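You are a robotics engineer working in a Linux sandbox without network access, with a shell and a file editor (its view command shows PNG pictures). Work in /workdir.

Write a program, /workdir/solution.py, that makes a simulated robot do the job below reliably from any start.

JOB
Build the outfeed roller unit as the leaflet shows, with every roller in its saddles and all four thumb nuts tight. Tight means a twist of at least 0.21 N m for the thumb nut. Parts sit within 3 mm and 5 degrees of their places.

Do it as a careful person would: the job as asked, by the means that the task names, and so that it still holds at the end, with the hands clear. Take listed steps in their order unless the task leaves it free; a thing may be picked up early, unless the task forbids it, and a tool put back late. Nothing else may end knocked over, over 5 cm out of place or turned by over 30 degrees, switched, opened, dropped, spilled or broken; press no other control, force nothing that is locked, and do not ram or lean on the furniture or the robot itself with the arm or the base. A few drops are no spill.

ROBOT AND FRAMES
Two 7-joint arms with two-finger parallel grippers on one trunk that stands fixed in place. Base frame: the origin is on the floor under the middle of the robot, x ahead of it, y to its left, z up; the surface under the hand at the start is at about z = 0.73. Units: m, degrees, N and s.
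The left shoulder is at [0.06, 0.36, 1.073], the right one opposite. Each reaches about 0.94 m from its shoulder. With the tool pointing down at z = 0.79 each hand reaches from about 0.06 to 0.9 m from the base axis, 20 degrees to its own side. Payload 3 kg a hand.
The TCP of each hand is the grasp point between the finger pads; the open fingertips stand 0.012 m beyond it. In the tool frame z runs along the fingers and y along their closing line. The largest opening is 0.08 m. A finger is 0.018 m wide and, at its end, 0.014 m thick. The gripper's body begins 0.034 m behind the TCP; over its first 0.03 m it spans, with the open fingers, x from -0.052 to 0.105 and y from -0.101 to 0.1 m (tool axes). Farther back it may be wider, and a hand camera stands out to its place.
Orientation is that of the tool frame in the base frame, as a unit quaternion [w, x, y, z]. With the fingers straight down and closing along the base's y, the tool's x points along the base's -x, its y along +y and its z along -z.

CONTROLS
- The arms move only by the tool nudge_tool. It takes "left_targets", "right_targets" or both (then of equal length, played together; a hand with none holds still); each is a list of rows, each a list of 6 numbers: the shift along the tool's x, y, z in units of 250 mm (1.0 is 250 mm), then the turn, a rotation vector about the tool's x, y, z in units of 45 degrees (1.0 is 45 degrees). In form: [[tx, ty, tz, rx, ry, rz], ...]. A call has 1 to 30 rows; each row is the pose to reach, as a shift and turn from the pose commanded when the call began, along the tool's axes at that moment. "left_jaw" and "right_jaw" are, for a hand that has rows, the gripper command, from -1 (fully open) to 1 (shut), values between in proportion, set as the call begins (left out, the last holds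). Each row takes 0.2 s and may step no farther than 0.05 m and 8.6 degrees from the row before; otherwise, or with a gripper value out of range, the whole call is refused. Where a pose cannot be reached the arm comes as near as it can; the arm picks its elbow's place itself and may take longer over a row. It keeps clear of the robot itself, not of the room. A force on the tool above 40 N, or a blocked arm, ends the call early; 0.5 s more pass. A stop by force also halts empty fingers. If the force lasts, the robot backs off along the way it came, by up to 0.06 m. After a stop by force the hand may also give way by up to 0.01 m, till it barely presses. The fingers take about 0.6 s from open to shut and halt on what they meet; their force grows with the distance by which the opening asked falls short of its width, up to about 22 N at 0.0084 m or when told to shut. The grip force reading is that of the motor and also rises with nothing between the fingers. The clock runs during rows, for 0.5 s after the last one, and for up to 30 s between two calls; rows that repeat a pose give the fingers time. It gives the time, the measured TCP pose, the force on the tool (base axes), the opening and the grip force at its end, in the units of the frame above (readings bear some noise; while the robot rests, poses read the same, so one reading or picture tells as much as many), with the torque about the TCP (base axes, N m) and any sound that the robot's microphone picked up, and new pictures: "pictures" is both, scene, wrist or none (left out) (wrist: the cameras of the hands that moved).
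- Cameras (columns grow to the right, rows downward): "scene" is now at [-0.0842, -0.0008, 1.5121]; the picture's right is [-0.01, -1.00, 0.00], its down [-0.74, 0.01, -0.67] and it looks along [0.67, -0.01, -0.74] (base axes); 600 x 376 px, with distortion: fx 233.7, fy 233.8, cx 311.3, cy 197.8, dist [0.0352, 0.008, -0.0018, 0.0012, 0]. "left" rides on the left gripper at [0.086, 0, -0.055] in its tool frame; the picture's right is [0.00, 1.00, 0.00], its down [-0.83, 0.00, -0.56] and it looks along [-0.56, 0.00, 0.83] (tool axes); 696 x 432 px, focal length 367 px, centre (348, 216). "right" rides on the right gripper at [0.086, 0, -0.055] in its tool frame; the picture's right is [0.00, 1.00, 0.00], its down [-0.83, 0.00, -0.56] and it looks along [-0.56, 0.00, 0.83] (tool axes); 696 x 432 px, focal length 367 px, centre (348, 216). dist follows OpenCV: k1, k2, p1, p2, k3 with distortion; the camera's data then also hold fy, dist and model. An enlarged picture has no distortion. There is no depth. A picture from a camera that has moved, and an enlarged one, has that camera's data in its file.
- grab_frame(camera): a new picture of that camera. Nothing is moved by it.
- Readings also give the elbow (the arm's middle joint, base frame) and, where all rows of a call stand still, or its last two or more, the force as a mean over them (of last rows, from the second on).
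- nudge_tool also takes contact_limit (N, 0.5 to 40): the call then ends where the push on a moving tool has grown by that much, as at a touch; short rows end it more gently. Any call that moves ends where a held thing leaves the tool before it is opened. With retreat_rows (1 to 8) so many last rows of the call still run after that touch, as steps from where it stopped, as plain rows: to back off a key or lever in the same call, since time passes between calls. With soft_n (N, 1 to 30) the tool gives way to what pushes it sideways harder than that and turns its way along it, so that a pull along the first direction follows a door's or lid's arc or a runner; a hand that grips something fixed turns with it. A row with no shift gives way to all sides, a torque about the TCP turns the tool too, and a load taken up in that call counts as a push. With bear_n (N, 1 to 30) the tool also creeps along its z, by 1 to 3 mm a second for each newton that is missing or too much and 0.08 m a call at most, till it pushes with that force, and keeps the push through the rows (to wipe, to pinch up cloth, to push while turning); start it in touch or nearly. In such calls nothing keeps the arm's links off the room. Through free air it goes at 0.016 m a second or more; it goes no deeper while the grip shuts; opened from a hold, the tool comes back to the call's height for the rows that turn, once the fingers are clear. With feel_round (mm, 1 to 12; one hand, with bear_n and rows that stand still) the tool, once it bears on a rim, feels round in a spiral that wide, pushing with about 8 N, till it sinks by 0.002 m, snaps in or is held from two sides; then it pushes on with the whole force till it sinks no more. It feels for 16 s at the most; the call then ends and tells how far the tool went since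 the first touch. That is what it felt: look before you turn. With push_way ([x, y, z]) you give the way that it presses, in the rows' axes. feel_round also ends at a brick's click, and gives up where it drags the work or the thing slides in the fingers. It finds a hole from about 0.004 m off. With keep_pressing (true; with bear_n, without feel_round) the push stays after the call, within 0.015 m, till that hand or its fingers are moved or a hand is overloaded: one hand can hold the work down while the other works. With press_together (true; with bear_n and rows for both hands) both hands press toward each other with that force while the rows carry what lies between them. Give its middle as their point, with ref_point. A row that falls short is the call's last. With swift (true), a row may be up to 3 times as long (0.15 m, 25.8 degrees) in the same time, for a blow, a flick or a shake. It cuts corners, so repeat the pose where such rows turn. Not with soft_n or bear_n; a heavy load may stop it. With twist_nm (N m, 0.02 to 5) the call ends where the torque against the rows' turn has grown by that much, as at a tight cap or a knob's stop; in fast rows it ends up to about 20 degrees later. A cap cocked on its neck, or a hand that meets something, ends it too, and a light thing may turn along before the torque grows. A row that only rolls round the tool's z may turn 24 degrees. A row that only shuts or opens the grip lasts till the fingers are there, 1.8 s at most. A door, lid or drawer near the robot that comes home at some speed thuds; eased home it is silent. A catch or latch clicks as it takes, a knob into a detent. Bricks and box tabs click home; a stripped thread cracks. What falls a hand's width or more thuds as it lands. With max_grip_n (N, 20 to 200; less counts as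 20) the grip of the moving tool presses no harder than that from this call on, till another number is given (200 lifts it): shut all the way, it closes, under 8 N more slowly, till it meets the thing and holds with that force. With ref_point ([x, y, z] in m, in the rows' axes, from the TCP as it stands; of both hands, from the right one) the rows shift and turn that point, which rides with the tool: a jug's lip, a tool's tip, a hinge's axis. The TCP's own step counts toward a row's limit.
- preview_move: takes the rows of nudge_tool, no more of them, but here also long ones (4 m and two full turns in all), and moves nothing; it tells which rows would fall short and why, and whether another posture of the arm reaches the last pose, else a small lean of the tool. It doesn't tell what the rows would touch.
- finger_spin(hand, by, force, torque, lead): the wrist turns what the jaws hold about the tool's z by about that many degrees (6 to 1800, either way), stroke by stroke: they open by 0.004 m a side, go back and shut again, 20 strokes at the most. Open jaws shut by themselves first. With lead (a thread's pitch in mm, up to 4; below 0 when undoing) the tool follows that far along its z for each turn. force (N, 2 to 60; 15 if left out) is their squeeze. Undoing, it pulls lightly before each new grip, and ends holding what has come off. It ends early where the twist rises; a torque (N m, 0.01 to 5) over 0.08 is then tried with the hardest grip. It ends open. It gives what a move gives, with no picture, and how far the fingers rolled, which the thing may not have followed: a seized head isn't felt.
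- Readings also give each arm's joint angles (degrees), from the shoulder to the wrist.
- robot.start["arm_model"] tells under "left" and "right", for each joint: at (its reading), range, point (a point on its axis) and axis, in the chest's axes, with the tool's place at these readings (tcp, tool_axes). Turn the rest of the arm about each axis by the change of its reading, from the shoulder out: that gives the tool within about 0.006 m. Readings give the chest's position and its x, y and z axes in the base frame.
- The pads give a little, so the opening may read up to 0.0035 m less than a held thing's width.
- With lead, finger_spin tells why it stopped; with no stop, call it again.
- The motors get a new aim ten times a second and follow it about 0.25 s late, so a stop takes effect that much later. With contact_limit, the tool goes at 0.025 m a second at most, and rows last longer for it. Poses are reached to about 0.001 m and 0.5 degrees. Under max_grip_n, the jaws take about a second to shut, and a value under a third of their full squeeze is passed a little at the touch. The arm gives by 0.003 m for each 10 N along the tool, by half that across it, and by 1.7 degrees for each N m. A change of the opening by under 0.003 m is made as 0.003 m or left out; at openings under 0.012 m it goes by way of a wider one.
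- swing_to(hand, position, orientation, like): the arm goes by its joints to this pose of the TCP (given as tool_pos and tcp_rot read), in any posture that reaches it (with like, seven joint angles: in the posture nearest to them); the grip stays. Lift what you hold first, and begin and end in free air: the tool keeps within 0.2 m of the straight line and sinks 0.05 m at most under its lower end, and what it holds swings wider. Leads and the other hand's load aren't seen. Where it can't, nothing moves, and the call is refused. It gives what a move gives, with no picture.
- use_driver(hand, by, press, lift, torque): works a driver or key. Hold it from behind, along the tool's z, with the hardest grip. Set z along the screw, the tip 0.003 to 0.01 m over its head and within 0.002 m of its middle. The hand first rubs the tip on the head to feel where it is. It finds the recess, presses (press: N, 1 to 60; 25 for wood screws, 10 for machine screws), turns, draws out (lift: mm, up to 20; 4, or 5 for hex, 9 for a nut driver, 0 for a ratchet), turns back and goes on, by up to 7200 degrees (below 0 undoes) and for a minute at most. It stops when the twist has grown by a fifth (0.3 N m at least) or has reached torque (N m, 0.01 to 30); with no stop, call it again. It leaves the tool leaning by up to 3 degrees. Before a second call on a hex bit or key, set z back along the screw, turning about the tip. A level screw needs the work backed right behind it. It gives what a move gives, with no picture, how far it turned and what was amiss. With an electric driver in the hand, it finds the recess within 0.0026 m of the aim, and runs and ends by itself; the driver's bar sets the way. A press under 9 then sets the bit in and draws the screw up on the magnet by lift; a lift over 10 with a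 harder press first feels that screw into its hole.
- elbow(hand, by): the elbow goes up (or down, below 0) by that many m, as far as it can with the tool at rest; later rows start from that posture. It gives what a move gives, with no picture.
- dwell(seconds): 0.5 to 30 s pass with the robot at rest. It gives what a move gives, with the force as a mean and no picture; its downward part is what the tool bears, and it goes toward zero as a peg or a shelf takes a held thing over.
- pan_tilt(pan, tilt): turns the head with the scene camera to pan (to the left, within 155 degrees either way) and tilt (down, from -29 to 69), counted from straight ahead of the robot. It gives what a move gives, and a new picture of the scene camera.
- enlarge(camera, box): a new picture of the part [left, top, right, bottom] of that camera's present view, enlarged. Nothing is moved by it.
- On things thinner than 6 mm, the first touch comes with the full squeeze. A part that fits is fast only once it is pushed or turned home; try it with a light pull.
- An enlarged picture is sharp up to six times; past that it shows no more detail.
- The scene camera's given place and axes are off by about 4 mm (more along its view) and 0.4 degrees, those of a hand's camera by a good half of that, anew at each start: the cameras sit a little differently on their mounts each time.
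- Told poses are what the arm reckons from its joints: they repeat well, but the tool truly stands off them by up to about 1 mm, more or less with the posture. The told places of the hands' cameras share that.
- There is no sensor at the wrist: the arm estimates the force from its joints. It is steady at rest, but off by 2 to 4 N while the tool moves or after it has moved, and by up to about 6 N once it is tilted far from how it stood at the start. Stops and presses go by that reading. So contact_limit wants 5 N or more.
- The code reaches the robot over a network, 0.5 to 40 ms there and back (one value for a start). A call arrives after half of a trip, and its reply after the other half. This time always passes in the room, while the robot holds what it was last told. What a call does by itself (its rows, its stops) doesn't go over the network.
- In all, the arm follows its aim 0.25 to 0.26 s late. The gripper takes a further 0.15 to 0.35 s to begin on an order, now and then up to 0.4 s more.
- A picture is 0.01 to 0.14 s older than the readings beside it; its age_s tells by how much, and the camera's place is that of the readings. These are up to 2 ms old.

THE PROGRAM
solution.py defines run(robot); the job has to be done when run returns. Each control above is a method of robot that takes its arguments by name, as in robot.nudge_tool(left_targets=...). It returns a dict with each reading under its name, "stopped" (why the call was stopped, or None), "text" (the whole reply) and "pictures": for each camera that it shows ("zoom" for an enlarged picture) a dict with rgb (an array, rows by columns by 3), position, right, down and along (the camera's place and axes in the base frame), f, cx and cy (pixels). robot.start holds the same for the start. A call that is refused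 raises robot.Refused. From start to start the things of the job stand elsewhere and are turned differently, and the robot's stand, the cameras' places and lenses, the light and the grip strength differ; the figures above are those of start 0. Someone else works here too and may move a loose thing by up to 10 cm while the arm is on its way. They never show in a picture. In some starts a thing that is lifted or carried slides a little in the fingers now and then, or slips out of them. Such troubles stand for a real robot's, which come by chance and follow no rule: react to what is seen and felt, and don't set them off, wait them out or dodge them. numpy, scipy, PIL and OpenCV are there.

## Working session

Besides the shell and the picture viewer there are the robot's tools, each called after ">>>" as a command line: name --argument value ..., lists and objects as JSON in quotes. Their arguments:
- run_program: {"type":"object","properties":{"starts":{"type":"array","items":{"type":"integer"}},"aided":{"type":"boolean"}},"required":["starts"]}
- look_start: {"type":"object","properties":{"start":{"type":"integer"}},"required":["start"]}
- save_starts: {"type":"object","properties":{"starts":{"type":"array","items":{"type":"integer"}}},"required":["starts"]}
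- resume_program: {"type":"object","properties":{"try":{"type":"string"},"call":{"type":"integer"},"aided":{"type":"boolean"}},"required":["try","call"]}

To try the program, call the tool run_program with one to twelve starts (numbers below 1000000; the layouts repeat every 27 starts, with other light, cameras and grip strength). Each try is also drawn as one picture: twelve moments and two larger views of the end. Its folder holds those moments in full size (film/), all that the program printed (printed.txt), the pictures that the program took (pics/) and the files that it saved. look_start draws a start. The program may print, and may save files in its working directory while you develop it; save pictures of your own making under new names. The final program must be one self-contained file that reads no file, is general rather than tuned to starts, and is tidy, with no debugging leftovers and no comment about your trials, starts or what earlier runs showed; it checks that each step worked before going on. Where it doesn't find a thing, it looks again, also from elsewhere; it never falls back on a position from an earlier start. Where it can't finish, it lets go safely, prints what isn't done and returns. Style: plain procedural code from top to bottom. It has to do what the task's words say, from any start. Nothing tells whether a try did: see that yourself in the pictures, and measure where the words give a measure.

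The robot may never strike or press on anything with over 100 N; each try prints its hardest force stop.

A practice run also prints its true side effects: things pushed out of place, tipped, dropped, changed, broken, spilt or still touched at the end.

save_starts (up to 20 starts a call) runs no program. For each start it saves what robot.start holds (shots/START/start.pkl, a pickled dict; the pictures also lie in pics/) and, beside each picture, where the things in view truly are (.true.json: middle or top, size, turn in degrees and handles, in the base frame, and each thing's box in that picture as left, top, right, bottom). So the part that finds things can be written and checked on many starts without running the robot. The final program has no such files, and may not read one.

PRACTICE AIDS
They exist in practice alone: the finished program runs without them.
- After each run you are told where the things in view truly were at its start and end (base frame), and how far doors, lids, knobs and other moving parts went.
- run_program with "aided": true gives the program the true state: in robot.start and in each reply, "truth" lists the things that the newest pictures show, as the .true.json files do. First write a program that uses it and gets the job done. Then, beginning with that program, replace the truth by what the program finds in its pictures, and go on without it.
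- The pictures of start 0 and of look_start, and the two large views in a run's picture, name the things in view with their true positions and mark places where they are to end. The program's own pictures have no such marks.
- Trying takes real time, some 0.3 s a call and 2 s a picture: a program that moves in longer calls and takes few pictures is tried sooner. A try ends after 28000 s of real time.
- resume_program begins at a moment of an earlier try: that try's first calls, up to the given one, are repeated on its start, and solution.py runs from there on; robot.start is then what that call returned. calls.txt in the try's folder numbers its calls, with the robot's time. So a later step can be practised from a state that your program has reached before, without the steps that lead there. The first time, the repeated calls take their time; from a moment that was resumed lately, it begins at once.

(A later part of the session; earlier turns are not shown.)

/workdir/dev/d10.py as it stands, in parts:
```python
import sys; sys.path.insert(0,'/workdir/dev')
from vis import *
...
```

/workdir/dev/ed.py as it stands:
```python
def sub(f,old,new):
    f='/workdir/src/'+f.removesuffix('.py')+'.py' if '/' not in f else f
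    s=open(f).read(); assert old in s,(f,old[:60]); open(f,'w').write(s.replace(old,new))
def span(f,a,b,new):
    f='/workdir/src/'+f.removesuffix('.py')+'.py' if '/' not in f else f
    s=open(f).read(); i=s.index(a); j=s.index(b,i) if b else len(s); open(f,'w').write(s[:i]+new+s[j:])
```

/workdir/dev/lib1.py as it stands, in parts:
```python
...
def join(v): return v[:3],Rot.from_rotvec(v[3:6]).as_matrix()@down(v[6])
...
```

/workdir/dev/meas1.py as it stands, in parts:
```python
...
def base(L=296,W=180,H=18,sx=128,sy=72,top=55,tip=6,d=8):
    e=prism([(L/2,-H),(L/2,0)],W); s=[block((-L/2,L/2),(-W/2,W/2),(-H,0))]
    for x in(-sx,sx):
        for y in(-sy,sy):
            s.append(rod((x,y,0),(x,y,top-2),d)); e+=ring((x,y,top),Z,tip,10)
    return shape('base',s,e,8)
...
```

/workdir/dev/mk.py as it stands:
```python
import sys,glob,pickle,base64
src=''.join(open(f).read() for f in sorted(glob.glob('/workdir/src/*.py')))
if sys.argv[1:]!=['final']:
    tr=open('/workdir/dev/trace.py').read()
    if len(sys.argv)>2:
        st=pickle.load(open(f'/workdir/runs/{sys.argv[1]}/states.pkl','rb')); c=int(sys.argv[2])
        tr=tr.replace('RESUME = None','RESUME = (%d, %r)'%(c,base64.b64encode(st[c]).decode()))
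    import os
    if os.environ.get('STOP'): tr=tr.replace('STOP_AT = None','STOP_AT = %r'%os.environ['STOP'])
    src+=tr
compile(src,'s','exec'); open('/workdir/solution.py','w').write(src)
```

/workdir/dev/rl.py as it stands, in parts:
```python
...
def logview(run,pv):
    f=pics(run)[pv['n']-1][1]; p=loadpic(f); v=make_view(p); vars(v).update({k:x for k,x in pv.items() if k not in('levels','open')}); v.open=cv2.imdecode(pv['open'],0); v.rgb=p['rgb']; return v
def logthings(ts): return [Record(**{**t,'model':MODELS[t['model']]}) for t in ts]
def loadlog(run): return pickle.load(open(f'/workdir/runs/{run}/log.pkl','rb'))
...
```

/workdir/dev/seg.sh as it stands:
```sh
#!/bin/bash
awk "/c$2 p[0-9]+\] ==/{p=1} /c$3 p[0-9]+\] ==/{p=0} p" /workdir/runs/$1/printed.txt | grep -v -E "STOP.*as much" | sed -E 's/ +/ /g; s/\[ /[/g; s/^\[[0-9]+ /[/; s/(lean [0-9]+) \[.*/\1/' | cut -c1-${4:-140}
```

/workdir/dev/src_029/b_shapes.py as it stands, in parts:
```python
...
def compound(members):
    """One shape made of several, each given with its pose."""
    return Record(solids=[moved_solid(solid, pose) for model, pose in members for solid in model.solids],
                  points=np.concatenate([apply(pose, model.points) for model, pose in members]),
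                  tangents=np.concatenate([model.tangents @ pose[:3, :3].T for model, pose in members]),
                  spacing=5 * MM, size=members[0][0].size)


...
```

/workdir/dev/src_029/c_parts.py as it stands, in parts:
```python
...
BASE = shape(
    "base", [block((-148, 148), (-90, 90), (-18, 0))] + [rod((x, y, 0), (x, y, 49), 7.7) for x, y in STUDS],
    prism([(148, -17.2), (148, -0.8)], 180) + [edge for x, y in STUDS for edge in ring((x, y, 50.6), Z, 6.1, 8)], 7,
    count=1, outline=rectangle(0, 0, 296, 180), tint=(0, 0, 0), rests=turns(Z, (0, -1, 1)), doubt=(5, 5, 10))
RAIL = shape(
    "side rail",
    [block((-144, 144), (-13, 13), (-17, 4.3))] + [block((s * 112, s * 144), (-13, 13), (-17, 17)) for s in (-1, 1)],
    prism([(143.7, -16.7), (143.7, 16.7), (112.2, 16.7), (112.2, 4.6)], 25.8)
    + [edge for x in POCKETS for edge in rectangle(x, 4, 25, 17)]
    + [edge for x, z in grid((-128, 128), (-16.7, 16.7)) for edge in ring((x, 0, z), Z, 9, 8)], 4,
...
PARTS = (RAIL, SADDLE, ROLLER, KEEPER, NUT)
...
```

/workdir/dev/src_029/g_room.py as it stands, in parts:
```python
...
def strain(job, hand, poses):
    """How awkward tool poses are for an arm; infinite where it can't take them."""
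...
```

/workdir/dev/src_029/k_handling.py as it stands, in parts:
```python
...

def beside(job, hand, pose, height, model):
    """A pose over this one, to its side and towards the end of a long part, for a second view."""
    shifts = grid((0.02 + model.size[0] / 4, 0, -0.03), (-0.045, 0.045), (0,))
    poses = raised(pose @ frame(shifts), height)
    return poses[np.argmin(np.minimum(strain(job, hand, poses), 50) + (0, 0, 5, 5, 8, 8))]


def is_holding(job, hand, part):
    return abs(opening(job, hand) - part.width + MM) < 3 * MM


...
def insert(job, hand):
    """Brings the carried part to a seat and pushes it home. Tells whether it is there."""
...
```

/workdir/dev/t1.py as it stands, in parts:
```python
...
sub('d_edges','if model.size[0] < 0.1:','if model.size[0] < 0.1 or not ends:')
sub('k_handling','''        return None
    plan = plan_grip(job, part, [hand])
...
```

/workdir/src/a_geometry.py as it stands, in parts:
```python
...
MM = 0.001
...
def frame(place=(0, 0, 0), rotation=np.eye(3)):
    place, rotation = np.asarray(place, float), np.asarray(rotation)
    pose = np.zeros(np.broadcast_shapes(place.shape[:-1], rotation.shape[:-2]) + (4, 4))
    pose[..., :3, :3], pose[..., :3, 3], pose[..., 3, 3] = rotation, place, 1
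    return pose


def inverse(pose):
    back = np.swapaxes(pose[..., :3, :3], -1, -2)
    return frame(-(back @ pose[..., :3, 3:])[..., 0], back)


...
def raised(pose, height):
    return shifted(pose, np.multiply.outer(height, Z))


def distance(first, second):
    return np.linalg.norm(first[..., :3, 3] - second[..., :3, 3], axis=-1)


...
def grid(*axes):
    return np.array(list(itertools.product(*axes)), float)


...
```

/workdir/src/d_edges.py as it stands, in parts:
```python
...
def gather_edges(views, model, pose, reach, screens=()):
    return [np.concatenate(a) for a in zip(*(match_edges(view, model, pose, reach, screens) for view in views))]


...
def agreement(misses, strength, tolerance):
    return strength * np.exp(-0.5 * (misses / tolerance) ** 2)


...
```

View /workdir/v/a.png

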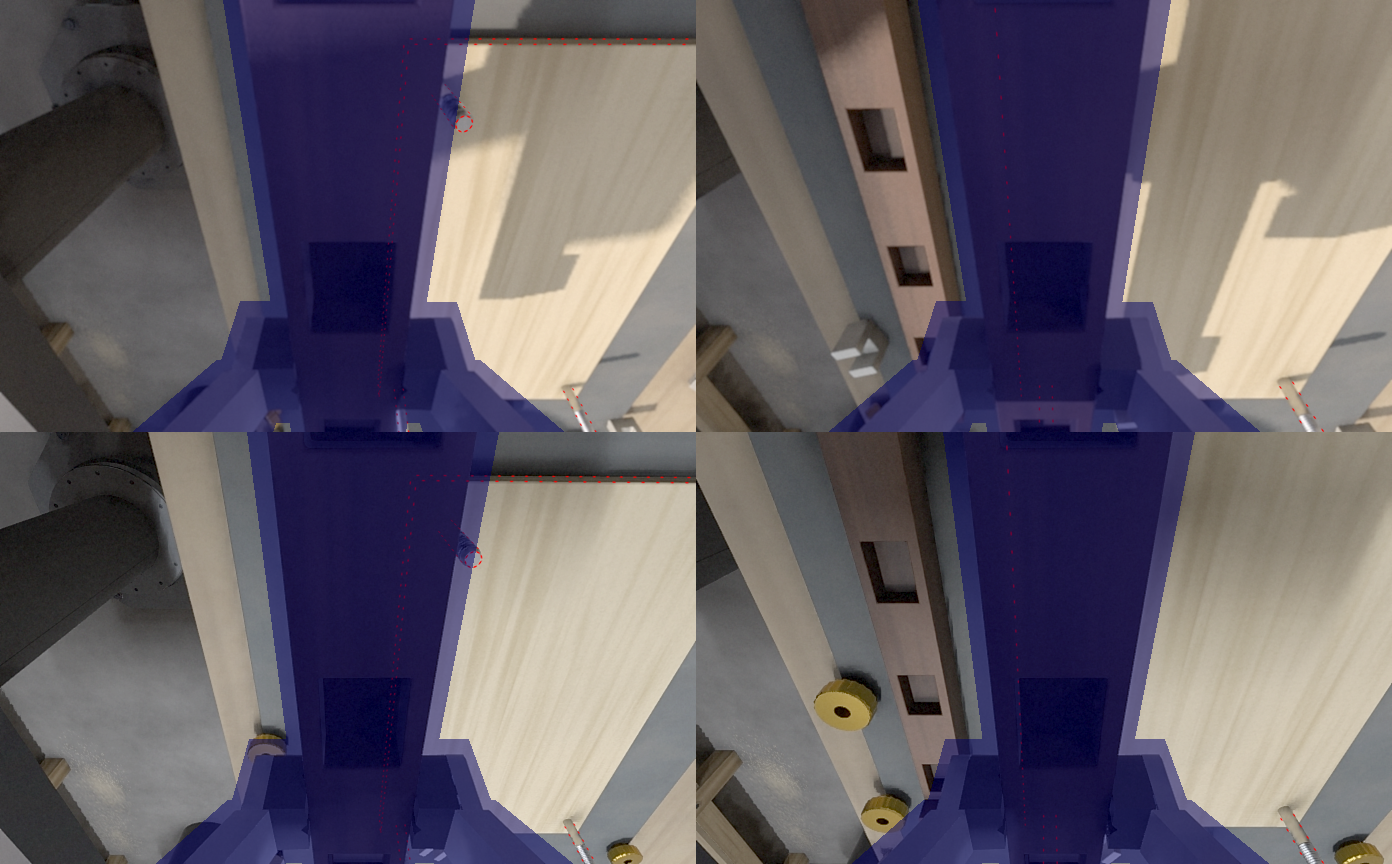

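```bash
cd /workdir && cat > /tmp/t2.py <<'EOF'
from rl import *
for run in sorted(os.path.basename(r) for r in glob.glob('/workdir/runs/02[4589]*') if os.path.exists(r+'/log.pkl')):
  out=[]
  for kind,vs,ts,truth,k,h in loadlog(run):
    if kind=='unit' and k in ('side rail',) and len(vs)==2:
        T=logthings(ts); V=[logview(run,p) for p in vs]; base=[t for t in T if t.model is BASE][0]
        built=[p for p in T if p.seat is not None]
        whole = compound([(BASE, np.eye(4))] + [(part.model, part.model.seats[part.seat]) for part in built])
        _,_,m,s,l=gather_edges(V,whole,base.pose,.9*MM,[t for t in T if t.model in PARTS and t not in built]); a=agreement(m,s,.6*MM)
        y=(inverse(base.pose)@V[0].tool)[1,3]
        out.append('%s%d L%d %.2f C%d %.2f'%('in ' if abs(y)<.074 else 'OUT',len(built),l.sum(),a[l].sum()/max(l.sum(),6),(~l).sum(),a[~l].mean()))
  print(run,' | '.join(out))
EOF
./py /tmp/t2.py
```

```text
024_start28 OUT0 L4 0.44 C70 0.69 | OUT1 L309 0.82 C155 0.60
024_start29 OUT0 L2 0.21 C67 0.79 | in 1 L382 0.79 C168 0.79
024_start30 OUT0 L4 0.45 C88 0.73 | in 1 L372 0.73 C156 0.69 | in 1 L365 0.74 C161 0.69
024_start34 OUT0 L12 0.65 C87 0.71 | in 1 L343 0.67 C150 0.54
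024_start35 OUT0 L4 0.31 C68 0.78 | OUT1 L315 0.73 C133 0.68
024_start38 OUT0 L4 0.43 C66 0.73 | OUT1 L307 0.66 C132 0.66
025_start29 OUT0 L3 0.35 C71 0.76 | in 1 L380 0.72 C170 0.71
025_start30 OUT0 L4 0.48 C89 0.71 | in 1 L369 0.78 C163 0.68
025_start32 OUT0 L12 0.59 C59 0.57 | in 1 L355 0.73 C144 0.60
025_start37 OUT0 L4 0.58 C72 0.78 | in 1 L369 0.75 C165 0.73
025_start38 OUT0 L4 0.37 C76 0.75 | OUT1 L300 0.77 C143 0.64
025_start39 OUT0 L2 0.21 C64 0.76 | in 1 L376 0.66 C135 0.37
028_start30 in 0 L60 0.87 C41 0.72 | in 1 L370 0.76 C165 0.71
028_start33 OUT0 L2 0.20 C56 0.75 | in 1 L319 0.79 C138 0.68
028_start38 OUT0 L4 0.43 C70 0.74 | OUT1 L305 0.69 C133 0.69
028_start57 OUT0 L4 0.51 C77 0.78 | OUT1 L178 0.87 C8 0.89
029_start58 OUT0 L4 0.47 C63 0.75 | in 1 L325 0.67 C137 0.57
029_start59 OUT0 L12 0.58 C68 0.68 | in 1 L324 0.77 C150 0.72
029_start60 OUT0 L4 0.40 C65 0.67 | in 0 L64 0.87 C71 0.62 | OUT1 L314 0.64 C133 0.68
029_start61 OUT0 L12 0.52 C67 0.51 | in 1 L329 0.74 C149 0.63
029_start65 OUT0 L2 0.15 C57 0.78 | OUT0 L4 0.53 C87 0.69 | in 1 L329 0.74 C145 0.64
029_start67 OUT0 L4 0.43 C88 0.77 | in 1 L367 0.74 C140 0.68
```

```bash
cd /workdir && cat > /tmp/e1.py <<'EOF'
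import sys; sys.path.insert(0,'/workdir/dev')
from ed import *
span('k_handling','def beside(','def is_holding','''def beside(job, hand, pose, height, model):
    """A pose over this one, to its side and towards the end of a long part, for a second view. A rail is rather
    held over the base than beside it, where it would hide the base's edge."""
    shifts = grid((0.02 + model.size[0] / 4, 0, -0.03), (-0.045, 0.045), (0,))
    poses = raised(pose @ frame(shifts), height)
    costs = np.minimum(strain(job, hand, poses), 50) + (0, 0, 5, 5, 8, 8)
    return poses[np.argmin(costs + 50 * distance(poses, job.base.pose) * (model is RAIL))]


''')
EOF
python3 /tmp/e1.py; dev/seg.sh 029_start65 590 650 200 | head -30;  dev/seg.sh 029_start67 114 176 200 | head -30
```

```text
[c590 p239] == keeper strip try 0 at [609 -251 752] up [-0. -0. 1.] real 1733
[c598 p241] found True seat None sup 0.75 moved [0.5 -0.6 0.7] terr [0.3 0.2 0.1]
[c598 p241] grip right c2.0 w22+25 lean 0 held [-62. -0. 5.5]
[c600 p241] move right True err [-0.1 0.1 -0.1] [0.3 0.1 0.2] goal [548 -252 758] lean 0
[c602 p241] take True
[c603 p242] load True w21.6 sup 0.65 d [-0. -0.1 0. ] [0. 0.1 0.1]
[c607 p243] load True w21.6 sup 0.74 d [-0.1 0. -0.2] [-0. -0.2 -0. ]
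[c607 p243] unit True [-0.7 -0.4 0.5] [0.01, 0.03, -0.0]
[c609 p244] load True w21.6 sup 0.70 d [0. -0. 0.3] [0. 0.2 -0. ]
[c609 p244] unit True [0.6 -0.6 0.6] [0.0, 0.0, -0.07]
[c611 p244] move right True err [0.5 0.3 0.2] [-0.2 0.1 -0.1] goal [691 -2 812] lean 0
[c612 p245] load True w21.6 sup 0.82 d [0. -0. 0.1] [-0. 0. 0.]
[c612 p245] ends [-5.6 -6.5]
[c613 p245] move right True err [0.4 -0.2 1.6] [0.3 0.1 -0.1] goal [691 -2 800] lean 0
[c613 p245] pushed [0.6 1.2 0.3]
[c614 p246] load True w21.6 sup 0.57 d [0. 0. -0.2] [-0. -0.1 0. ]
[c614 p246] ends [-16.6 -14.8]
[c614 p246] insert True
[c620 p248] unit True [0.4 -0.6 0.1] [-0.01, -0.02, -0.28]
[c620 p248] found True seat None sup 0.64 moved [0.7 -1.1 1.8] terr [0.8 -1.8 3.8]
[c620 p248] == keeper strip try 1 at [691 58 798] up [0. -0. 1.] real 1761
[c624 p250] found True seat 0 sup 0.62 moved [-0.8 0.3 -3.1] terr [-0.1 -1.4 0.7]
[c624 p250] take False (look)
[c624 p250] == keeper strip try 0 at [609 -306 753] up [-0. -0. 1.] real 1764
[c630 p252] found True seat None sup 0.77 moved [0.3 -0.4 -0.1] terr [0.2 0.4 0.4]
[c630 p252] grip right c2.0 w22+25 lean 0 held [-62. -0. 5.5]
[c632 p252] move right True err [-0.1 0.1 -0.3] [0. -0. -0.1] goal [548 -306 758] lean 0
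[c634 p252] take True
[c635 p253] load True w21.6 sup 0.65 d [-0.1 -0. 0.1] [0. 0. 0.]
[c639 p254] load True w21.6 sup 0.65 d [-0.1 0. -0.5] [0. -0.4 -0. ]
[c114 p70] == side rail try 0 at [837 214 758] up [0. -0. 1.] real 1065
[c120 p72] found True seat None sup 0.75 moved [0.6 0. -1.6] terr [-0.7 -0.1 0.8]
[c120 p72] grip left c5.4 w26+25 lean 15 held [-5.6 -0. 2.2]
[c124 p72] move left True err [0.3 -0.3 -0.3] [0. -0.1 -0.2] goal [837 220 757] lean 15
[c126 p72] take True
[c127 p73] load True w25.8 sup 0.59 d [0.2 0. 0.4] [0. 0. 0.]
[c131 p74] load True w25.8 sup 0.60 d [-0. 0. 0.1] [0. 0. 0.]
[c131 p74] unit True [0.3 -0.8 0.2] [-0.01, 0.01, -0.27]
[c133 p75] load True w25.8 sup 0.72 d [-1.4 -0.2 1. ] [-0.1 -0.4 -0.1]
[c133 p75] unit True [0.1 -0.2 0.1] [0.01, -0.0, -0.02]
[c135 p75] move left True err [-0.3 0.8 -0.2] [0.2 -0.1 0.1] goal [741 64 820] lean 15
[c136 p76] load True w25.8 sup 0.70 d [-0. -0. -0.1] [-0. -0.3 -0. ]
[c136 p76] ends [-6.4 -5.9]
[c137 p76] move left True err [0.5 -0.2 0.4] [-0.4 -0.1 -0. ] goal [741 64 774] lean 14
[c137 p76] pushed [0.5 -0.2 0.4]
[c138 p77] load True w25.8 sup 0.69 d [0. -0. 0.] [0. -0. 0.]
[c138 p77] ends [-52.2 -50.4]
[c138 p77] insert True
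[c144 p79] unit True [-0.6 0.9 0.4] [-0.01, 0.0, -0.09]
[c144 p79] found True seat None sup 0.60 moved [-0.6 -4.1 -1.9] terr [-1.4 -5.7 -1.7]
[c144 p79] == side rail try 1 at [740 53 772] up [0. 0. 1.] real 1106
[c148 p81] found True seat 0 sup 0.51 moved [-0.4 5. 2.1] terr [-1.8 -0.7 0.4]
[c148 p81] take False (look)
[c148 p81] == saddle try 0 at [670 -135 751] up [-0. 0. 1.] real 1111
[c156 p83] found True seat None sup 0.82 moved [1. 0. -2.2] terr [0.2 0.3 -1. ]
[c156 p83] grip right c2.3 w24+25 lean 0 held [-0. -0. 15.]
[c158 p83] move right True err [-0. -0.4 -0.4] [0.2 -0.1 -0. ] goal [671 -135 764] lean 0
[c160 p83] take True
[c161 p84] load True w22.9 sup 0.65 d [-0.2 -0. -0.2] [0. -0.1 0. ]
[c165 p85] load True w22.9 sup 0.66 d [-0.1 0. -0. ] [-0. 0.1 0. ]
```

```bash
cd /workdir && python3 dev/mk.py && (nohup sh -c 'while true; do echo $(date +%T) $(free -m | sed -n 2p); sleep 30; done' > /tmp/mem.log 2>&1 &)
```

```text
(no output)
```

>>> run_program --starts '[54,55,56,62,63,64,66,83,84,85,91,94]' --aided true

```text
start 54: the program ran to its end; ended at 1787 s after 884 calls; force stops 0; side effects: none; picture: runs/030_start54/film.png
truly, at the start (base frame, m): side rail middle [0.531, 0.06, 0.756], turned -90.0 degrees; keeper strip middle [0.66, -0.252, 0.753], turned 0.0 degrees; side rail middle [0.805, 0.06, 0.756], turned -90.0 degrees; keeper strip middle [0.66, -0.307, 0.753], turned 0.0 degrees; nylon saddle middle [0.462, -0.239, 0.741], turned 62.0 degrees; nylon saddle middle [0.502, -0.153, 0.75], turned -85.0 degrees; nylon saddle middle [0.486, 0.129, 0.75], turned 84.0 degrees; nylon saddle middle [0.693, -0.354, 0.741], turned -169.0 degrees; nylon saddle middle [0.482, -0.04, 0.75], turned 102.0 degrees;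 nylon saddle middle [0.854, 0.052, 0.741], turned 93.0 degrees; nylon saddle middle [0.766, -0.179, 0.75], turned 81.0 degrees; nylon saddle middle [0.599, -0.181, 0.75], turned 25.0 degrees; steel roller middle [0.535, 0.341, 0.759], turned 0.0 degrees; steel roller middle [0.605, 0.341, 0.759], turned 0.0 degrees; steel roller middle [0.675, 0.341, 0.759], turned 0.0 degrees; steel roller middle [0.83, 0.37, 0.757], turned -77.0 degrees
truly, at the end (base frame, m): side rail middle [0.595, 0.059, 0.774], turned -90.0 degrees; keeper strip middle [0.742, 0.059, 0.795], turned 89.0 degrees; side rail middle [0.742, 0.058, 0.774], turned -91.0 degrees; keeper strip middle [0.594, 0.059, 0.795], turned 90.0 degrees; nylon saddle middle [0.595, 0.09, 0.78], turned 90.0 degrees; nylon saddle middle [0.741, -0.035, 0.78], turned -91.0 degrees; nylon saddle middle [0.594, 0.028, 0.78], turned -90.0 degrees; nylon saddle middle [0.594, 0.152, 0.78], turned 90.0 degrees; steel roller middle [0.668, 0.09, 0.785], turned 90.0 degrees; steel roller middle [0.67, 0.151, 0.785], turned -90.0 degrees; steel roller middle [0.668, -0.035, 0.785], turned -90.0 degrees; steel roller middle [0.669, 0.027, 0.785], turned 89.0 degrees; thumb nut middle [0.742, -0.069, 0.807], turned -70.0 degrees; thumb nut middle [0.594, -0.069, 0.807], turned -117.0 degrees; thumb nut middle [0.595, 0.187, 0.807], turned -109.0 degrees; thumb nut middle [0.743, 0.187, 0.807], turned 31.0 degrees

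start 55: the program ran to its end; ended at 2102 s after 916 calls; force stops 0; side effects: none; picture: runs/030_start55/film.png
truly, at the start (base frame, m): side rail middle [0.431, 0.06, 0.756], turned -90.0 degrees; keeper strip middle [0.56, -0.252, 0.753], turned 0.0 degrees; side rail middle [0.705, 0.06, 0.756], turned -90.0 degrees; keeper strip middle [0.56, -0.307, 0.753], turned 0.0 degrees; nylon saddle middle [0.433, -0.116, 0.75], turned 122.0 degrees; nylon saddle middle [0.357, -0.138, 0.738], turned 133.0 degrees; nylon saddle middle [0.735, -0.242, 0.75], turned -149.0 degrees; nylon saddle middle [0.351, -0.015, 0.742], turned 92.0 degrees; nylon saddle middle [0.425, -0.19, 0.75], turned -13.0 degrees; nylon saddle middle [0.599, -0.212, 0.75], turned 87.0 degrees; nylon saddle middle [0.571, -0.133, 0.75], turned -93.0 degrees; nylon saddle middle [0.767, 0.058, 0.738], turned 73.0 degrees; steel roller middle [0.435, 0.341, 0.759], turned 0.0 degrees; steel roller middle [0.505, 0.341, 0.759], turned 0.0 degrees; steel roller middle [0.575, 0.341, 0.759], turned 0.0 degrees; steel roller middle [0.708, 0.331, 0.757], turned 24.0 degrees
truly, at the end (base frame, m): side rail middle [0.634, 0.055, 0.774], turned -91.0 degrees; keeper strip middle [0.634, 0.054, 0.795], turned 89.0 degrees; side rail middle [0.486, 0.057, 0.774], turned -91.0 degrees; keeper strip middle [0.486, 0.057, 0.795], turned 89.0 degrees; nylon saddle middle [0.634, 0.086, 0.78], turned -90.0 degrees; nylon saddle middle [0.633, -0.038, 0.78], turned 89.0 degrees; nylon saddle middle [0.635, 0.148, 0.78], turned -91.0 degrees; nylon saddle middle [0.634, 0.024, 0.78], turned -91.0 degrees; nylon saddle middle [0.485, -0.036, 0.78], turned 89.0 degrees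; steel roller middle [0.559, 0.025, 0.785], turned 90.0 degrees; steel roller middle [0.561, 0.149, 0.785], turned 89.0 degrees; steel roller middle [0.559, -0.037, 0.785], turned 89.0 degrees; steel roller middle [0.561, 0.087, 0.785], turned 89.0 degrees; thumb nut middle [0.488, 0.185, 0.807], turned -65.0 degrees; thumb nut middle [0.633, -0.073, 0.807], turned -153.0 degrees; thumb nut middle [0.485, -0.071, 0.807], turned -141.0 degrees

start 56: the program ran to its end; ended at 2436 s after 993 calls; force stops 1, the hardest at 40 N; side effects: none; picture: runs/030_start56/film.png
truly, at the start (base frame, m): side rail middle [0.581, 0.06, 0.756], turned -90.0 degrees; keeper strip middle [0.71, -0.252, 0.753], turned 0.0 degrees; side rail middle [0.855, 0.06, 0.756], turned -90.0 degrees; keeper strip middle [0.71, -0.307, 0.753], turned 0.0 degrees; nylon saddle middle [0.517, 0.103, 0.745], turned 23.0 degrees; nylon saddle middle [0.521, -0.296, 0.746], turned 135.0 degrees; nylon saddle middle [0.888, -0.229, 0.75], turned 128.0 degrees; nylon saddle middle [0.536, 0.003, 0.75], turned -112.0 degrees; nylon saddle middle [0.518, -0.111, 0.745], turned 0.0 degrees; nylon saddle middle [0.675, -0.158, 0.75], turned -172.0 degrees; nylon saddle middle [0.501, -0.047, 0.738], turned -100.0 degrees; nylon saddle middle [0.913, -0.178, 0.738], turned 72.0 degrees; steel roller middle [0.585, 0.341, 0.759], turned 0.0 degrees; steel roller middle [0.655, 0.341, 0.759], turned 0.0 degrees; steel roller middle [0.725, 0.341, 0.759], turned 0.0 degrees; steel roller middle [0.83, 0.326, 0.757], turned -169.0 degrees
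truly, at the end (base frame, m): side rail middle [0.777, 0.066, 0.774], turned -90.0 degrees; keeper strip middle [0.629, 0.067, 0.795], turned 89.0 degrees; side rail middle [0.628, 0.067, 0.774], turned -91.0 degrees; keeper strip middle [0.777, 0.066, 0.795], turned 90.0 degrees; nylon saddle middle [0.777, -0.026, 0.78], turned 90.0 degrees; nylon saddle middle [0.629, 0.098, 0.78], turned -91.0 degrees; nylon saddle middle [0.63, 0.16, 0.78], turned 89.0 degrees; steel roller middle [0.702, 0.097, 0.785], turned 90.0 degrees; steel roller middle [0.704, 0.036, 0.785], turned -90.0 degrees; steel roller middle [0.704, 0.159, 0.785], turned 90.0 degrees; steel roller middle [0.701, -0.026, 0.785], turned -90.0 degrees; thumb nut middle [0.776, -0.062, 0.807], turned -85.0 degrees; thumb nut middle [0.779, 0.194, 0.807], turned -1.0 degrees; thumb nut middle [0.628, -0.061, 0.807], turned -49.0 degrees; thumb nut middle [0.631, 0.195, 0.807], turned 172.0 degrees

start 62: the program ran to its end; ended at 1613 s after 822 calls; force stops 0; side effects: none; picture: runs/030_start62/film.png
truly, at the start (base frame, m): side rail middle [0.481, -0.04, 0.756], turned -90.0 degrees; keeper strip middle [0.61, -0.352, 0.753], turned 0.0 degrees; side rail middle [0.755, -0.04, 0.756], turned -90.0 degrees; keeper strip middle [0.61, -0.407, 0.753], turned 0.0 degrees; nylon saddle middle [0.415, -0.244, 0.741], turned -75.0 degrees; nylon saddle middle [0.504, -0.269, 0.75], turned 160.0 degrees; nylon saddle middle [0.464, -0.218, 0.75], turned -119.0 degrees; nylon saddle middle [0.617, -0.303, 0.75], turned -159.0 degrees; nylon saddle middle [0.674, -0.464, 0.742], turned 82.0 degrees; nylon saddle middle [0.433, -0.001, 0.75], turned 101.0 degrees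; nylon saddle middle [0.708, -0.224, 0.75], turned -179.0 degrees; nylon saddle middle [0.659, -0.224, 0.75], turned -61.0 degrees; steel roller middle [0.485, 0.241, 0.759], turned 0.0 degrees; steel roller middle [0.555, 0.241, 0.759], turned 0.0 degrees; steel roller middle [0.625, 0.241, 0.759], turned 0.0 degrees; steel roller middle [0.695, 0.241, 0.759], turned 0.0 degrees
truly, at the end (base frame, m): side rail middle [0.538, -0.044, 0.774], turned -89.0 degrees; keeper strip middle [0.539, -0.044, 0.795], turned 91.0 degrees; side rail middle [0.686, -0.042, 0.774], turned -89.0 degrees; keeper strip middle [0.685, -0.042, 0.795], turned 91.0 degrees; nylon saddle middle [0.686, -0.136, 0.78], turned -90.0 degrees; nylon saddle middle [0.538, -0.075, 0.78], turned 91.0 degrees; nylon saddle middle [0.685, 0.05, 0.78], turned -90.0 degrees; nylon saddle middle [0.54, -0.136, 0.78], turned 91.0 degrees; nylon saddle middle [0.685, -0.011, 0.78], turned 91.0 degrees; nylon saddle middle [0.686, -0.074, 0.78], turned 90.0 degrees; nylon saddle middle [0.538, -0.013, 0.78], turned 91.0 degrees; steel roller middle [0.612, -0.013, 0.785], turned 91.0 degrees; steel roller middle [0.613, -0.136, 0.785], turned -90.0 degrees; steel roller middle [0.611, 0.049, 0.785], turned 91.0 degrees; steel roller middle [0.613, -0.074, 0.785], turned 91.0 degrees; thumb nut middle [0.684, 0.086, 0.807], turned -94.0 degrees

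start 63: the program ran to its end; ended at 1998 s after 951 calls; force stops 0; side effects: none; picture: runs/030_start63/film.png
truly, at the start (base frame, m): side rail middle [0.409, -0.128, 0.756], turned 86.0 degrees; keeper strip middle [0.56, -0.352, 0.753], turned 0.0 degrees; side rail middle [0.705, -0.04, 0.756], turned -90.0 degrees; keeper strip middle [0.56, -0.407, 0.753], turned 0.0 degrees; nylon saddle middle [0.397, -0.306, 0.75], turned -27.0 degrees; nylon saddle middle [0.369, -0.366, 0.745], turned 171.0 degrees; nylon saddle middle [0.753, -0.215, 0.745], turned -4.0 degrees; nylon saddle middle [0.543, -0.453, 0.745], turned -47.0 degrees; nylon saddle middle [0.759, -0.072, 0.738], turned 89.0 degrees; nylon saddle middle [0.437, -0.295, 0.75], turned -174.0 degrees; nylon saddle middle [0.613, -0.457, 0.738], turned -137.0 degrees; nylon saddle middle [0.466, -0.229, 0.75], turned 149.0 degrees; steel roller middle [0.435, 0.241, 0.759], turned 0.0 degrees; steel roller middle [0.505, 0.241, 0.759], turned 0.0 degrees; steel roller middle [0.575, 0.241, 0.759], turned 0.0 degrees; steel roller middle [0.645, 0.241, 0.759], turned 0.0 degrees
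truly, at the end (base frame, m): side rail middle [0.64, -0.042, 0.774], turned 90.0 degrees; keeper strip middle [0.641, -0.042, 0.795], turned 90.0 degrees; side rail middle [0.493, -0.043, 0.774], turned -90.0 degrees; keeper strip middle [0.494, -0.043, 0.795], turned 90.0 degrees; nylon saddle middle [0.641, -0.011, 0.78], turned -90.0 degrees; nylon saddle middle [0.494, 0.05, 0.78], turned -90.0 degrees; nylon saddle middle [0.493, -0.074, 0.78], turned 90.0 degrees; nylon saddle middle [0.641, 0.051, 0.78], turned 90.0 degrees; nylon saddle middle [0.493, -0.012, 0.78], turned 90.0 degrees; nylon saddle middle [0.641, -0.135, 0.78], turned -90.0 degrees; nylon saddle middle [0.494, -0.136, 0.78], turned 90.0 degrees; nylon saddle middle [0.64, -0.073, 0.78], turned -90.0 degrees; steel roller middle [0.567, -0.073, 0.785], turned 90.0 degrees; steel roller middle [0.567, 0.05, 0.785], turned 90.0 degrees; steel roller middle [0.567, -0.135, 0.785], turned 90.0 degrees; steel roller middle [0.567, -0.012, 0.785], turned 90.0 degrees

start 64: the program ran to its end; ended at 1897 s after 861 calls; force stops 0; side effects: none; picture: runs/030_start64/film.png
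truly, at the start (base frame, m): side rail middle [0.581, -0.04, 0.756], turned -90.0 degrees; keeper strip middle [0.71, -0.352, 0.753], turned 0.0 degrees; side rail middle [0.855, -0.04, 0.756], turned -90.0 degrees; keeper strip middle [0.71, -0.407, 0.753], turned 0.0 degrees; nylon saddle middle [0.533, -0.118, 0.75], turned -51.0 degrees; nylon saddle middle [0.581, -0.242, 0.75], turned -95.0 degrees; nylon saddle middle [0.517, -0.069, 0.745], turned 150.0 degrees; nylon saddle middle [0.919, -0.318, 0.738], turned -111.0 degrees; nylon saddle middle [0.741, -0.247, 0.75], turned -111.0 degrees; nylon saddle middle [0.556, -0.304, 0.75], turned 36.0 degrees; nylon saddle middle [0.51, -0.293, 0.741], turned -107.0 degrees; nylon saddle middle [0.544, -0.23, 0.75], turned 115.0 degrees; steel roller middle [0.585, 0.241, 0.759], turned 0.0 degrees; steel roller middle [0.655, 0.241, 0.759], turned 0.0 degrees; steel roller middle [0.725, 0.241, 0.759], turned 0.0 degrees; steel roller middle [0.839, 0.219, 0.757], turned 77.0 degrees
truly, at the end (base frame, m): side rail middle [0.789, -0.043, 0.774], turned -90.0 degrees; keeper strip middle [0.641, -0.044, 0.795], turned 90.0 degrees; side rail middle [0.641, -0.044, 0.774], turned -90.0 degrees; keeper strip middle [0.789, -0.044, 0.795], turned 90.0 degrees; nylon saddle middle [0.642, -0.075, 0.78], turned -90.0 degrees; nylon saddle middle [0.641, -0.137, 0.78], turned 90.0 degrees; nylon saddle middle [0.789, 0.05, 0.78], turned -90.0 degrees; nylon saddle middle [0.789, -0.012, 0.78], turned -90.0 degrees; nylon saddle middle [0.789, -0.136, 0.78], turned -90.0 degrees; nylon saddle middle [0.789, -0.074, 0.78], turned 90.0 degrees; steel roller middle [0.715, -0.074, 0.785], turned 90.0 degrees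; steel roller middle [0.715, 0.049, 0.785], turned 91.0 degrees; steel roller middle [0.715, -0.137, 0.785], turned 90.0 degrees; steel roller middle [0.716, -0.013, 0.785], turned 90.0 degrees; thumb nut middle [0.789, 0.085, 0.807], turned -6.0 degrees; thumb nut middle [0.641, 0.085, 0.807], turned 104.0 degrees

start 66: the program ran to its end; ended at 1693 s after 805 calls; force stops 0; side effects: none; picture: runs/030_start66/film.png
truly, at the start (base frame, m): side rail middle [0.481, 0.01, 0.756], turned -90.0 degrees; keeper strip middle [0.61, -0.302, 0.753], turned 0.0 degrees; side rail middle [0.768, 0.029, 0.756], turned 103.0 degrees; keeper strip middle [0.61, -0.357, 0.753], turned 0.0 degrees; nylon saddle middle [0.518, -0.252, 0.75], turned -162.0 degrees; nylon saddle middle [0.441, -0.069, 0.75], turned 79.0 degrees; nylon saddle middle [0.431, -0.275, 0.75], turned 110.0 degrees; nylon saddle middle [0.629, -0.229, 0.75], turned -105.0 degrees; nylon saddle middle [0.455, -0.409, 0.741], turned -161.0 degrees; nylon saddle middle [0.586, -0.413, 0.738], turned -179.0 degrees; nylon saddle middle [0.435, -0.194, 0.75], turned -65.0 degrees; nylon saddle middle [0.644, -0.4, 0.746], turned 138.0 degrees; steel roller middle [0.441, 0.299, 0.757], turned 8.0 degrees; steel roller middle [0.555, 0.291, 0.759], turned 0.0 degrees; steel roller middle [0.625, 0.291, 0.759], turned 0.0 degrees; steel roller middle [0.8, 0.303, 0.755], turned -75.0 degrees
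truly, at the end (base frame, m): side rail middle [0.544, 0.011, 0.774], turned -90.0 degrees; keeper strip middle [0.691, 0.009, 0.795], turned 89.0 degrees; side rail middle [0.692, 0.01, 0.774], turned 90.0 degrees; keeper strip middle [0.543, 0.011, 0.795], turned 90.0 degrees; nylon saddle middle [0.544, -0.02, 0.78], turned 90.0 degrees; nylon saddle middle [0.544, 0.042, 0.78], turned -91.0 degrees; nylon saddle middle [0.691, -0.083, 0.78], turned 90.0 degrees; nylon saddle middle [0.544, 0.104, 0.78], turned 90.0 degrees; nylon saddle middle [0.691, -0.021, 0.78], turned -91.0 degrees; nylon saddle middle [0.544, -0.082, 0.78], turned -90.0 degrees; steel roller middle [0.617, -0.021, 0.785], turned -91.0 degrees; steel roller middle [0.617, -0.083, 0.785], turned 90.0 degrees; steel roller middle [0.617, 0.041, 0.785], turned 89.0 degrees; steel roller middle [0.618, 0.103, 0.785], turned -90.0 degrees; thumb nut middle [0.542, -0.117, 0.807], turned 159.0 degrees; thumb nut middle [0.692, 0.137, 0.807], turned 141.0 degrees

start 83: the program ran to its end; ended at 1877 s after 948 calls; force stops 0; side effects: none; picture: runs/030_start83/film.png
truly, at the start (base frame, m): side rail middle [0.581, 0.06, 0.756], turned -90.0 degrees; keeper strip middle [0.71, -0.252, 0.753], turned 0.0 degrees; side rail middle [0.855, 0.06, 0.756], turned -90.0 degrees; keeper strip middle [0.71, -0.307, 0.753], turned 0.0 degrees; nylon saddle middle [0.517, 0.103, 0.745], turned 23.0 degrees; nylon saddle middle [0.521, -0.296, 0.746], turned 135.0 degrees; nylon saddle middle [0.888, -0.229, 0.75], turned 128.0 degrees; nylon saddle middle [0.536, 0.003, 0.75], turned -112.0 degrees; nylon saddle middle [0.518, -0.111, 0.745], turned 0.0 degrees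; nylon saddle middle [0.675, -0.158, 0.75], turned -172.0 degrees; nylon saddle middle [0.501, -0.047, 0.738], turned -100.0 degrees; nylon saddle middle [0.913, -0.178, 0.738], turned 72.0 degrees; steel roller middle [0.585, 0.341, 0.759], turned 0.0 degrees; steel roller middle [0.655, 0.341, 0.759], turned 0.0 degrees; steel roller middle [0.725, 0.341, 0.759], turned 0.0 degrees; steel roller middle [0.83, 0.326, 0.757], turned -169.0 degrees
truly, at the end (base frame, m): side rail middle [0.64, 0.06, 0.774], turned -90.0 degrees; keeper strip middle [0.638, 0.06, 0.795], turned 90.0 degrees; side rail middle [0.787, 0.06, 0.774], turned 90.0 degrees; keeper strip middle [0.787, 0.06, 0.795], turned 90.0 degrees; nylon saddle middle [0.787, 0.03, 0.78], turned 89.0 degrees; nylon saddle middle [0.787, -0.033, 0.78], turned 90.0 degrees; steel roller middle [0.714, 0.153, 0.785], turned 90.0 degrees; steel roller middle [0.713, -0.033, 0.785], turned -90.0 degrees; steel roller middle [0.714, 0.091, 0.785], turned 90.0 degrees; steel roller middle [0.713, 0.03, 0.785], turned 90.0 degrees; thumb nut middle [0.787, -0.068, 0.807], turned -114.0 degrees; thumb nut middle [0.639, 0.188, 0.807], turned 147.0 degrees; thumb nut middle [0.639, -0.068, 0.807], turned -97.0 degrees; thumb nut middle [0.787, 0.188, 0.807], turned 41.0 degrees

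start 84: the program ran to its end; ended at 2617 s after 1621 calls; force stops 0; side effects: none; picture: runs/030_start84/film.png
truly, at the start (base frame, m): side rail middle [0.581, -0.09, 0.756], turned -90.0 degrees; keeper strip middle [0.71, -0.402, 0.753], turned 0.0 degrees; side rail middle [0.922, -0.181, 0.743], turned 89.0 degrees; keeper strip middle [0.71, -0.457, 0.753], turned 0.0 degrees; nylon saddle middle [0.507, -0.237, 0.738], turned -87.0 degrees; nylon saddle middle [0.512, -0.383, 0.738], turned -136.0 degrees; nylon saddle middle [0.666, -0.29, 0.75], turned 6.0 degrees; nylon saddle middle [0.609, -0.271, 0.75], turned 7.0 degrees; nylon saddle middle [0.607, -0.509, 0.741], turned 163.0 degrees; nylon saddle middle [0.811, -0.515, 0.738], turned -175.0 degrees; nylon saddle middle [0.505, -0.099, 0.738], turned -89.0 degrees; nylon saddle middle [0.545, -0.329, 0.75], turned -132.0 degrees; steel roller middle [0.585, 0.191, 0.759], turned 0.0 degrees; steel roller middle [0.655, 0.191, 0.759], turned 0.0 degrees; steel roller middle [0.725, 0.191, 0.759], turned 0.0 degrees; steel roller middle [0.868, 0.169, 0.757], turned -162.0 degrees
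truly, at the end (base frame, m): side rail middle [0.644, -0.09, 0.774], turned -90.0 degrees; keeper strip middle [0.71, -0.402, 0.753], turned 0.0 degrees; side rail middle [0.791, -0.091, 0.774], turned -90.0 degrees; keeper strip middle [0.71, -0.457, 0.753], turned 0.0 degrees; nylon saddle middle [0.791, -0.122, 0.78], turned -90.0 degrees; nylon saddle middle [0.715, -0.089, 0.765], turned -125.0 degrees; nylon saddle middle [0.644, -0.06, 0.78], turned 90.0 degrees; nylon saddle middle [0.791, -0.059, 0.78], turned -91.0 degrees; nylon saddle middle [0.703, -0.091, 0.784], turned -44.0 degrees; nylon saddle middle [0.644, -0.121, 0.78], turned 90.0 degrees; nylon saddle middle [0.643, -0.184, 0.78], turned -90.0 degrees; steel roller middle [0.585, 0.191, 0.759], turned 0.0 degrees; steel roller middle [0.655, 0.191, 0.759], turned 0.0 degrees; steel roller middle [0.725, 0.191, 0.759], turned 0.0 degrees; steel roller middle [0.868, 0.169, 0.757], turned -162.0 degrees; thumb nut middle [0.687, -0.349, 0.746], turned -12.0 degrees

start 85: the program ran to its end; ended at 1679 s after 837 calls; force stops 0; side effects: none; picture: runs/030_start85/film.png
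truly, at the start (base frame, m): side rail middle [0.409, 0.08, 0.756], turned -95.0 degrees; keeper strip middle [0.56, -0.252, 0.753], turned 0.0 degrees; side rail middle [0.704, -0.005, 0.756], turned -89.0 degrees; keeper strip middle [0.56, -0.307, 0.753], turned 0.0 degrees; nylon saddle middle [0.592, -0.198, 0.75], turned 50.0 degrees; nylon saddle middle [0.432, -0.21, 0.75], turned 116.0 degrees; nylon saddle middle [0.361, -0.11, 0.741], turned -110.0 degrees; nylon saddle middle [0.51, -0.179, 0.75], turned -20.0 degrees; nylon saddle middle [0.485, -0.131, 0.75], turned -168.0 degrees; nylon saddle middle [0.366, -0.183, 0.741], turned -86.0 degrees; nylon saddle middle [0.59, -0.115, 0.75], turned -43.0 degrees; nylon saddle middle [0.731, -0.272, 0.75], turned 54.0 degrees; steel roller middle [0.435, 0.341, 0.759], turned 0.0 degrees; steel roller middle [0.505, 0.341, 0.759], turned 0.0 degrees; steel roller middle [0.575, 0.341, 0.759], turned 0.0 degrees; steel roller middle [0.703, 0.386, 0.757], turned 84.0 degrees
truly, at the end (base frame, m): side rail middle [0.49, 0.053, 0.774], turned -90.0 degrees; keeper strip middle [0.638, 0.053, 0.795], turned 90.0 degrees; side rail middle [0.638, 0.053, 0.774], turned -90.0 degrees; keeper strip middle [0.49, 0.053, 0.795], turned 90.0 degrees; nylon saddle middle [0.49, 0.146, 0.78], turned 90.0 degrees; nylon saddle middle [0.49, 0.084, 0.78], turned 90.0 degrees; nylon saddle middle [0.49, -0.04, 0.78], turned -90.0 degrees; steel roller middle [0.564, 0.085, 0.785], turned 90.0 degrees; steel roller middle [0.566, 0.146, 0.785], turned 90.0 degrees; steel roller middle [0.565, 0.022, 0.785], turned 90.0 degrees; steel roller middle [0.565, -0.04, 0.785], turned 90.0 degrees; thumb nut middle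 [0.491, -0.075, 0.807], turned -47.0 degrees; thumb nut middle [0.639, -0.074, 0.807], turned -65.0 degrees; thumb nut middle [0.638, 0.182, 0.807], turned 26.0 degrees; thumb nut middle [0.49, 0.181, 0.807], turned -115.0 degrees; folded grey t-shirt middle [0.559, 0.696, 0.759], turned -89.0 degrees

start 91: the program ran to its end; ended at 1610 s after 818 calls; force stops 0; side effects: none; picture: runs/030_start91/film.png
truly, at the start (base frame, m): side rail middle [0.581, -0.04, 0.756], turned -90.0 degrees; keeper strip middle [0.71, -0.352, 0.753], turned 0.0 degrees; side rail middle [0.855, -0.04, 0.756], turned -90.0 degrees; keeper strip middle [0.71, -0.407, 0.753], turned 0.0 degrees; nylon saddle middle [0.533, -0.118, 0.75], turned -51.0 degrees; nylon saddle middle [0.581, -0.242, 0.75], turned -95.0 degrees; nylon saddle middle [0.517, -0.069, 0.745], turned 150.0 degrees; nylon saddle middle [0.919, -0.318, 0.738], turned -111.0 degrees; nylon saddle middle [0.741, -0.247, 0.75], turned -111.0 degrees; nylon saddle middle [0.556, -0.304, 0.75], turned 36.0 degrees; nylon saddle middle [0.51, -0.293, 0.741], turned -107.0 degrees; nylon saddle middle [0.544, -0.23, 0.75], turned 115.0 degrees; steel roller middle [0.585, 0.241, 0.759], turned 0.0 degrees; steel roller middle [0.655, 0.241, 0.759], turned 0.0 degrees; steel roller middle [0.725, 0.241, 0.759], turned 0.0 degrees; steel roller middle [0.839, 0.219, 0.757], turned 77.0 degrees
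truly, at the end (base frame, m): side rail middle [0.64, -0.04, 0.774], turned -91.0 degrees; keeper strip middle [0.64, -0.039, 0.795], turned 89.0 degrees; side rail middle [0.788, -0.042, 0.774], turned 89.0 degrees; keeper strip middle [0.787, -0.042, 0.795], turned 89.0 degrees; nylon saddle middle [0.64, -0.071, 0.78], turned -91.0 degrees; nylon saddle middle [0.787, -0.073, 0.78], turned -91.0 degrees; nylon saddle middle [0.64, -0.009, 0.78], turned 89.0 degrees; nylon saddle middle [0.639, -0.133, 0.78], turned -91.0 degrees; nylon saddle middle [0.641, 0.053, 0.78], turned 89.0 degrees; nylon saddle middle [0.789, -0.012, 0.78], turned -91.0 degrees; steel roller middle [0.714, -0.073, 0.785], turned 89.0 degrees; steel roller middle [0.715, -0.011, 0.785], turned -91.0 degrees; steel roller middle [0.712, -0.134, 0.785], turned 89.0 degrees; steel roller middle [0.716, 0.052, 0.785], turned 89.0 degrees; thumb nut middle [0.786, -0.17, 0.807], turned -102.0 degrees; thumb nut middle [0.642, 0.088, 0.807], turned 115.0 degrees

start 94: the program ran to its end; ended at 1729 s after 804 calls; force stops 0; side effects: none; picture: runs/030_start94/film.png
truly, at the start (base frame, m): side rail middle [0.531, 0.06, 0.756], turned -90.0 degrees; keeper strip middle [0.66, -0.252, 0.753], turned 0.0 degrees; side rail middle [0.839, 0.215, 0.756], turned 95.0 degrees; keeper strip middle [0.66, -0.307, 0.753], turned 0.0 degrees; nylon saddle middle [0.678, -0.355, 0.741], turned 84.0 degrees; nylon saddle middle [0.47, -0.261, 0.746], turned -145.0 degrees; nylon saddle middle [0.492, 0.17, 0.75], turned 110.0 degrees; nylon saddle middle [0.671, -0.136, 0.75], turned -75.0 degrees; nylon saddle middle [0.465, 0.048, 0.745], turned 17.0 degrees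; nylon saddle middle [0.855, -0.044, 0.741], turned 91.0 degrees; nylon saddle middle [0.465, -0.034, 0.741], turned 135.0 degrees; nylon saddle middle [0.822, -0.102, 0.75], turned 86.0 degrees; steel roller middle [0.535, 0.341, 0.759], turned 0.0 degrees; steel roller middle [0.605, 0.341, 0.759], turned 0.0 degrees; steel roller middle [0.675, 0.341, 0.759], turned 0.0 degrees; steel roller middle [0.745, 0.341, 0.759], turned 0.0 degrees
truly, at the end (base frame, m): side rail middle [0.593, 0.058, 0.774], turned -90.0 degrees; keeper strip middle [0.74, 0.058, 0.795], turned 90.0 degrees; side rail middle [0.74, 0.058, 0.774], turned 90.0 degrees; keeper strip middle [0.593, 0.059, 0.795], turned 90.0 degrees; nylon saddle middle [0.74, -0.035, 0.78], turned 90.0 degrees; steel roller middle [0.667, 0.15, 0.785], turned -90.0 degrees; steel roller middle [0.667, 0.027, 0.785], turned -90.0 degrees; steel roller middle [0.666, 0.09, 0.785], turned 90.0 degrees; steel roller middle [0.667, -0.035, 0.785], turned 90.0 degrees; thumb nut middle [0.592, 0.186, 0.807], turned -86.0 degrees; thumb nut middle [0.592, -0.07, 0.807], turned 142.0 degrees; thumb nut middle [0.74, -0.07, 0.807], turned -105.0 degrees; thumb nut middle [0.74, 0.186, 0.807], turned -165.0 degrees
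```

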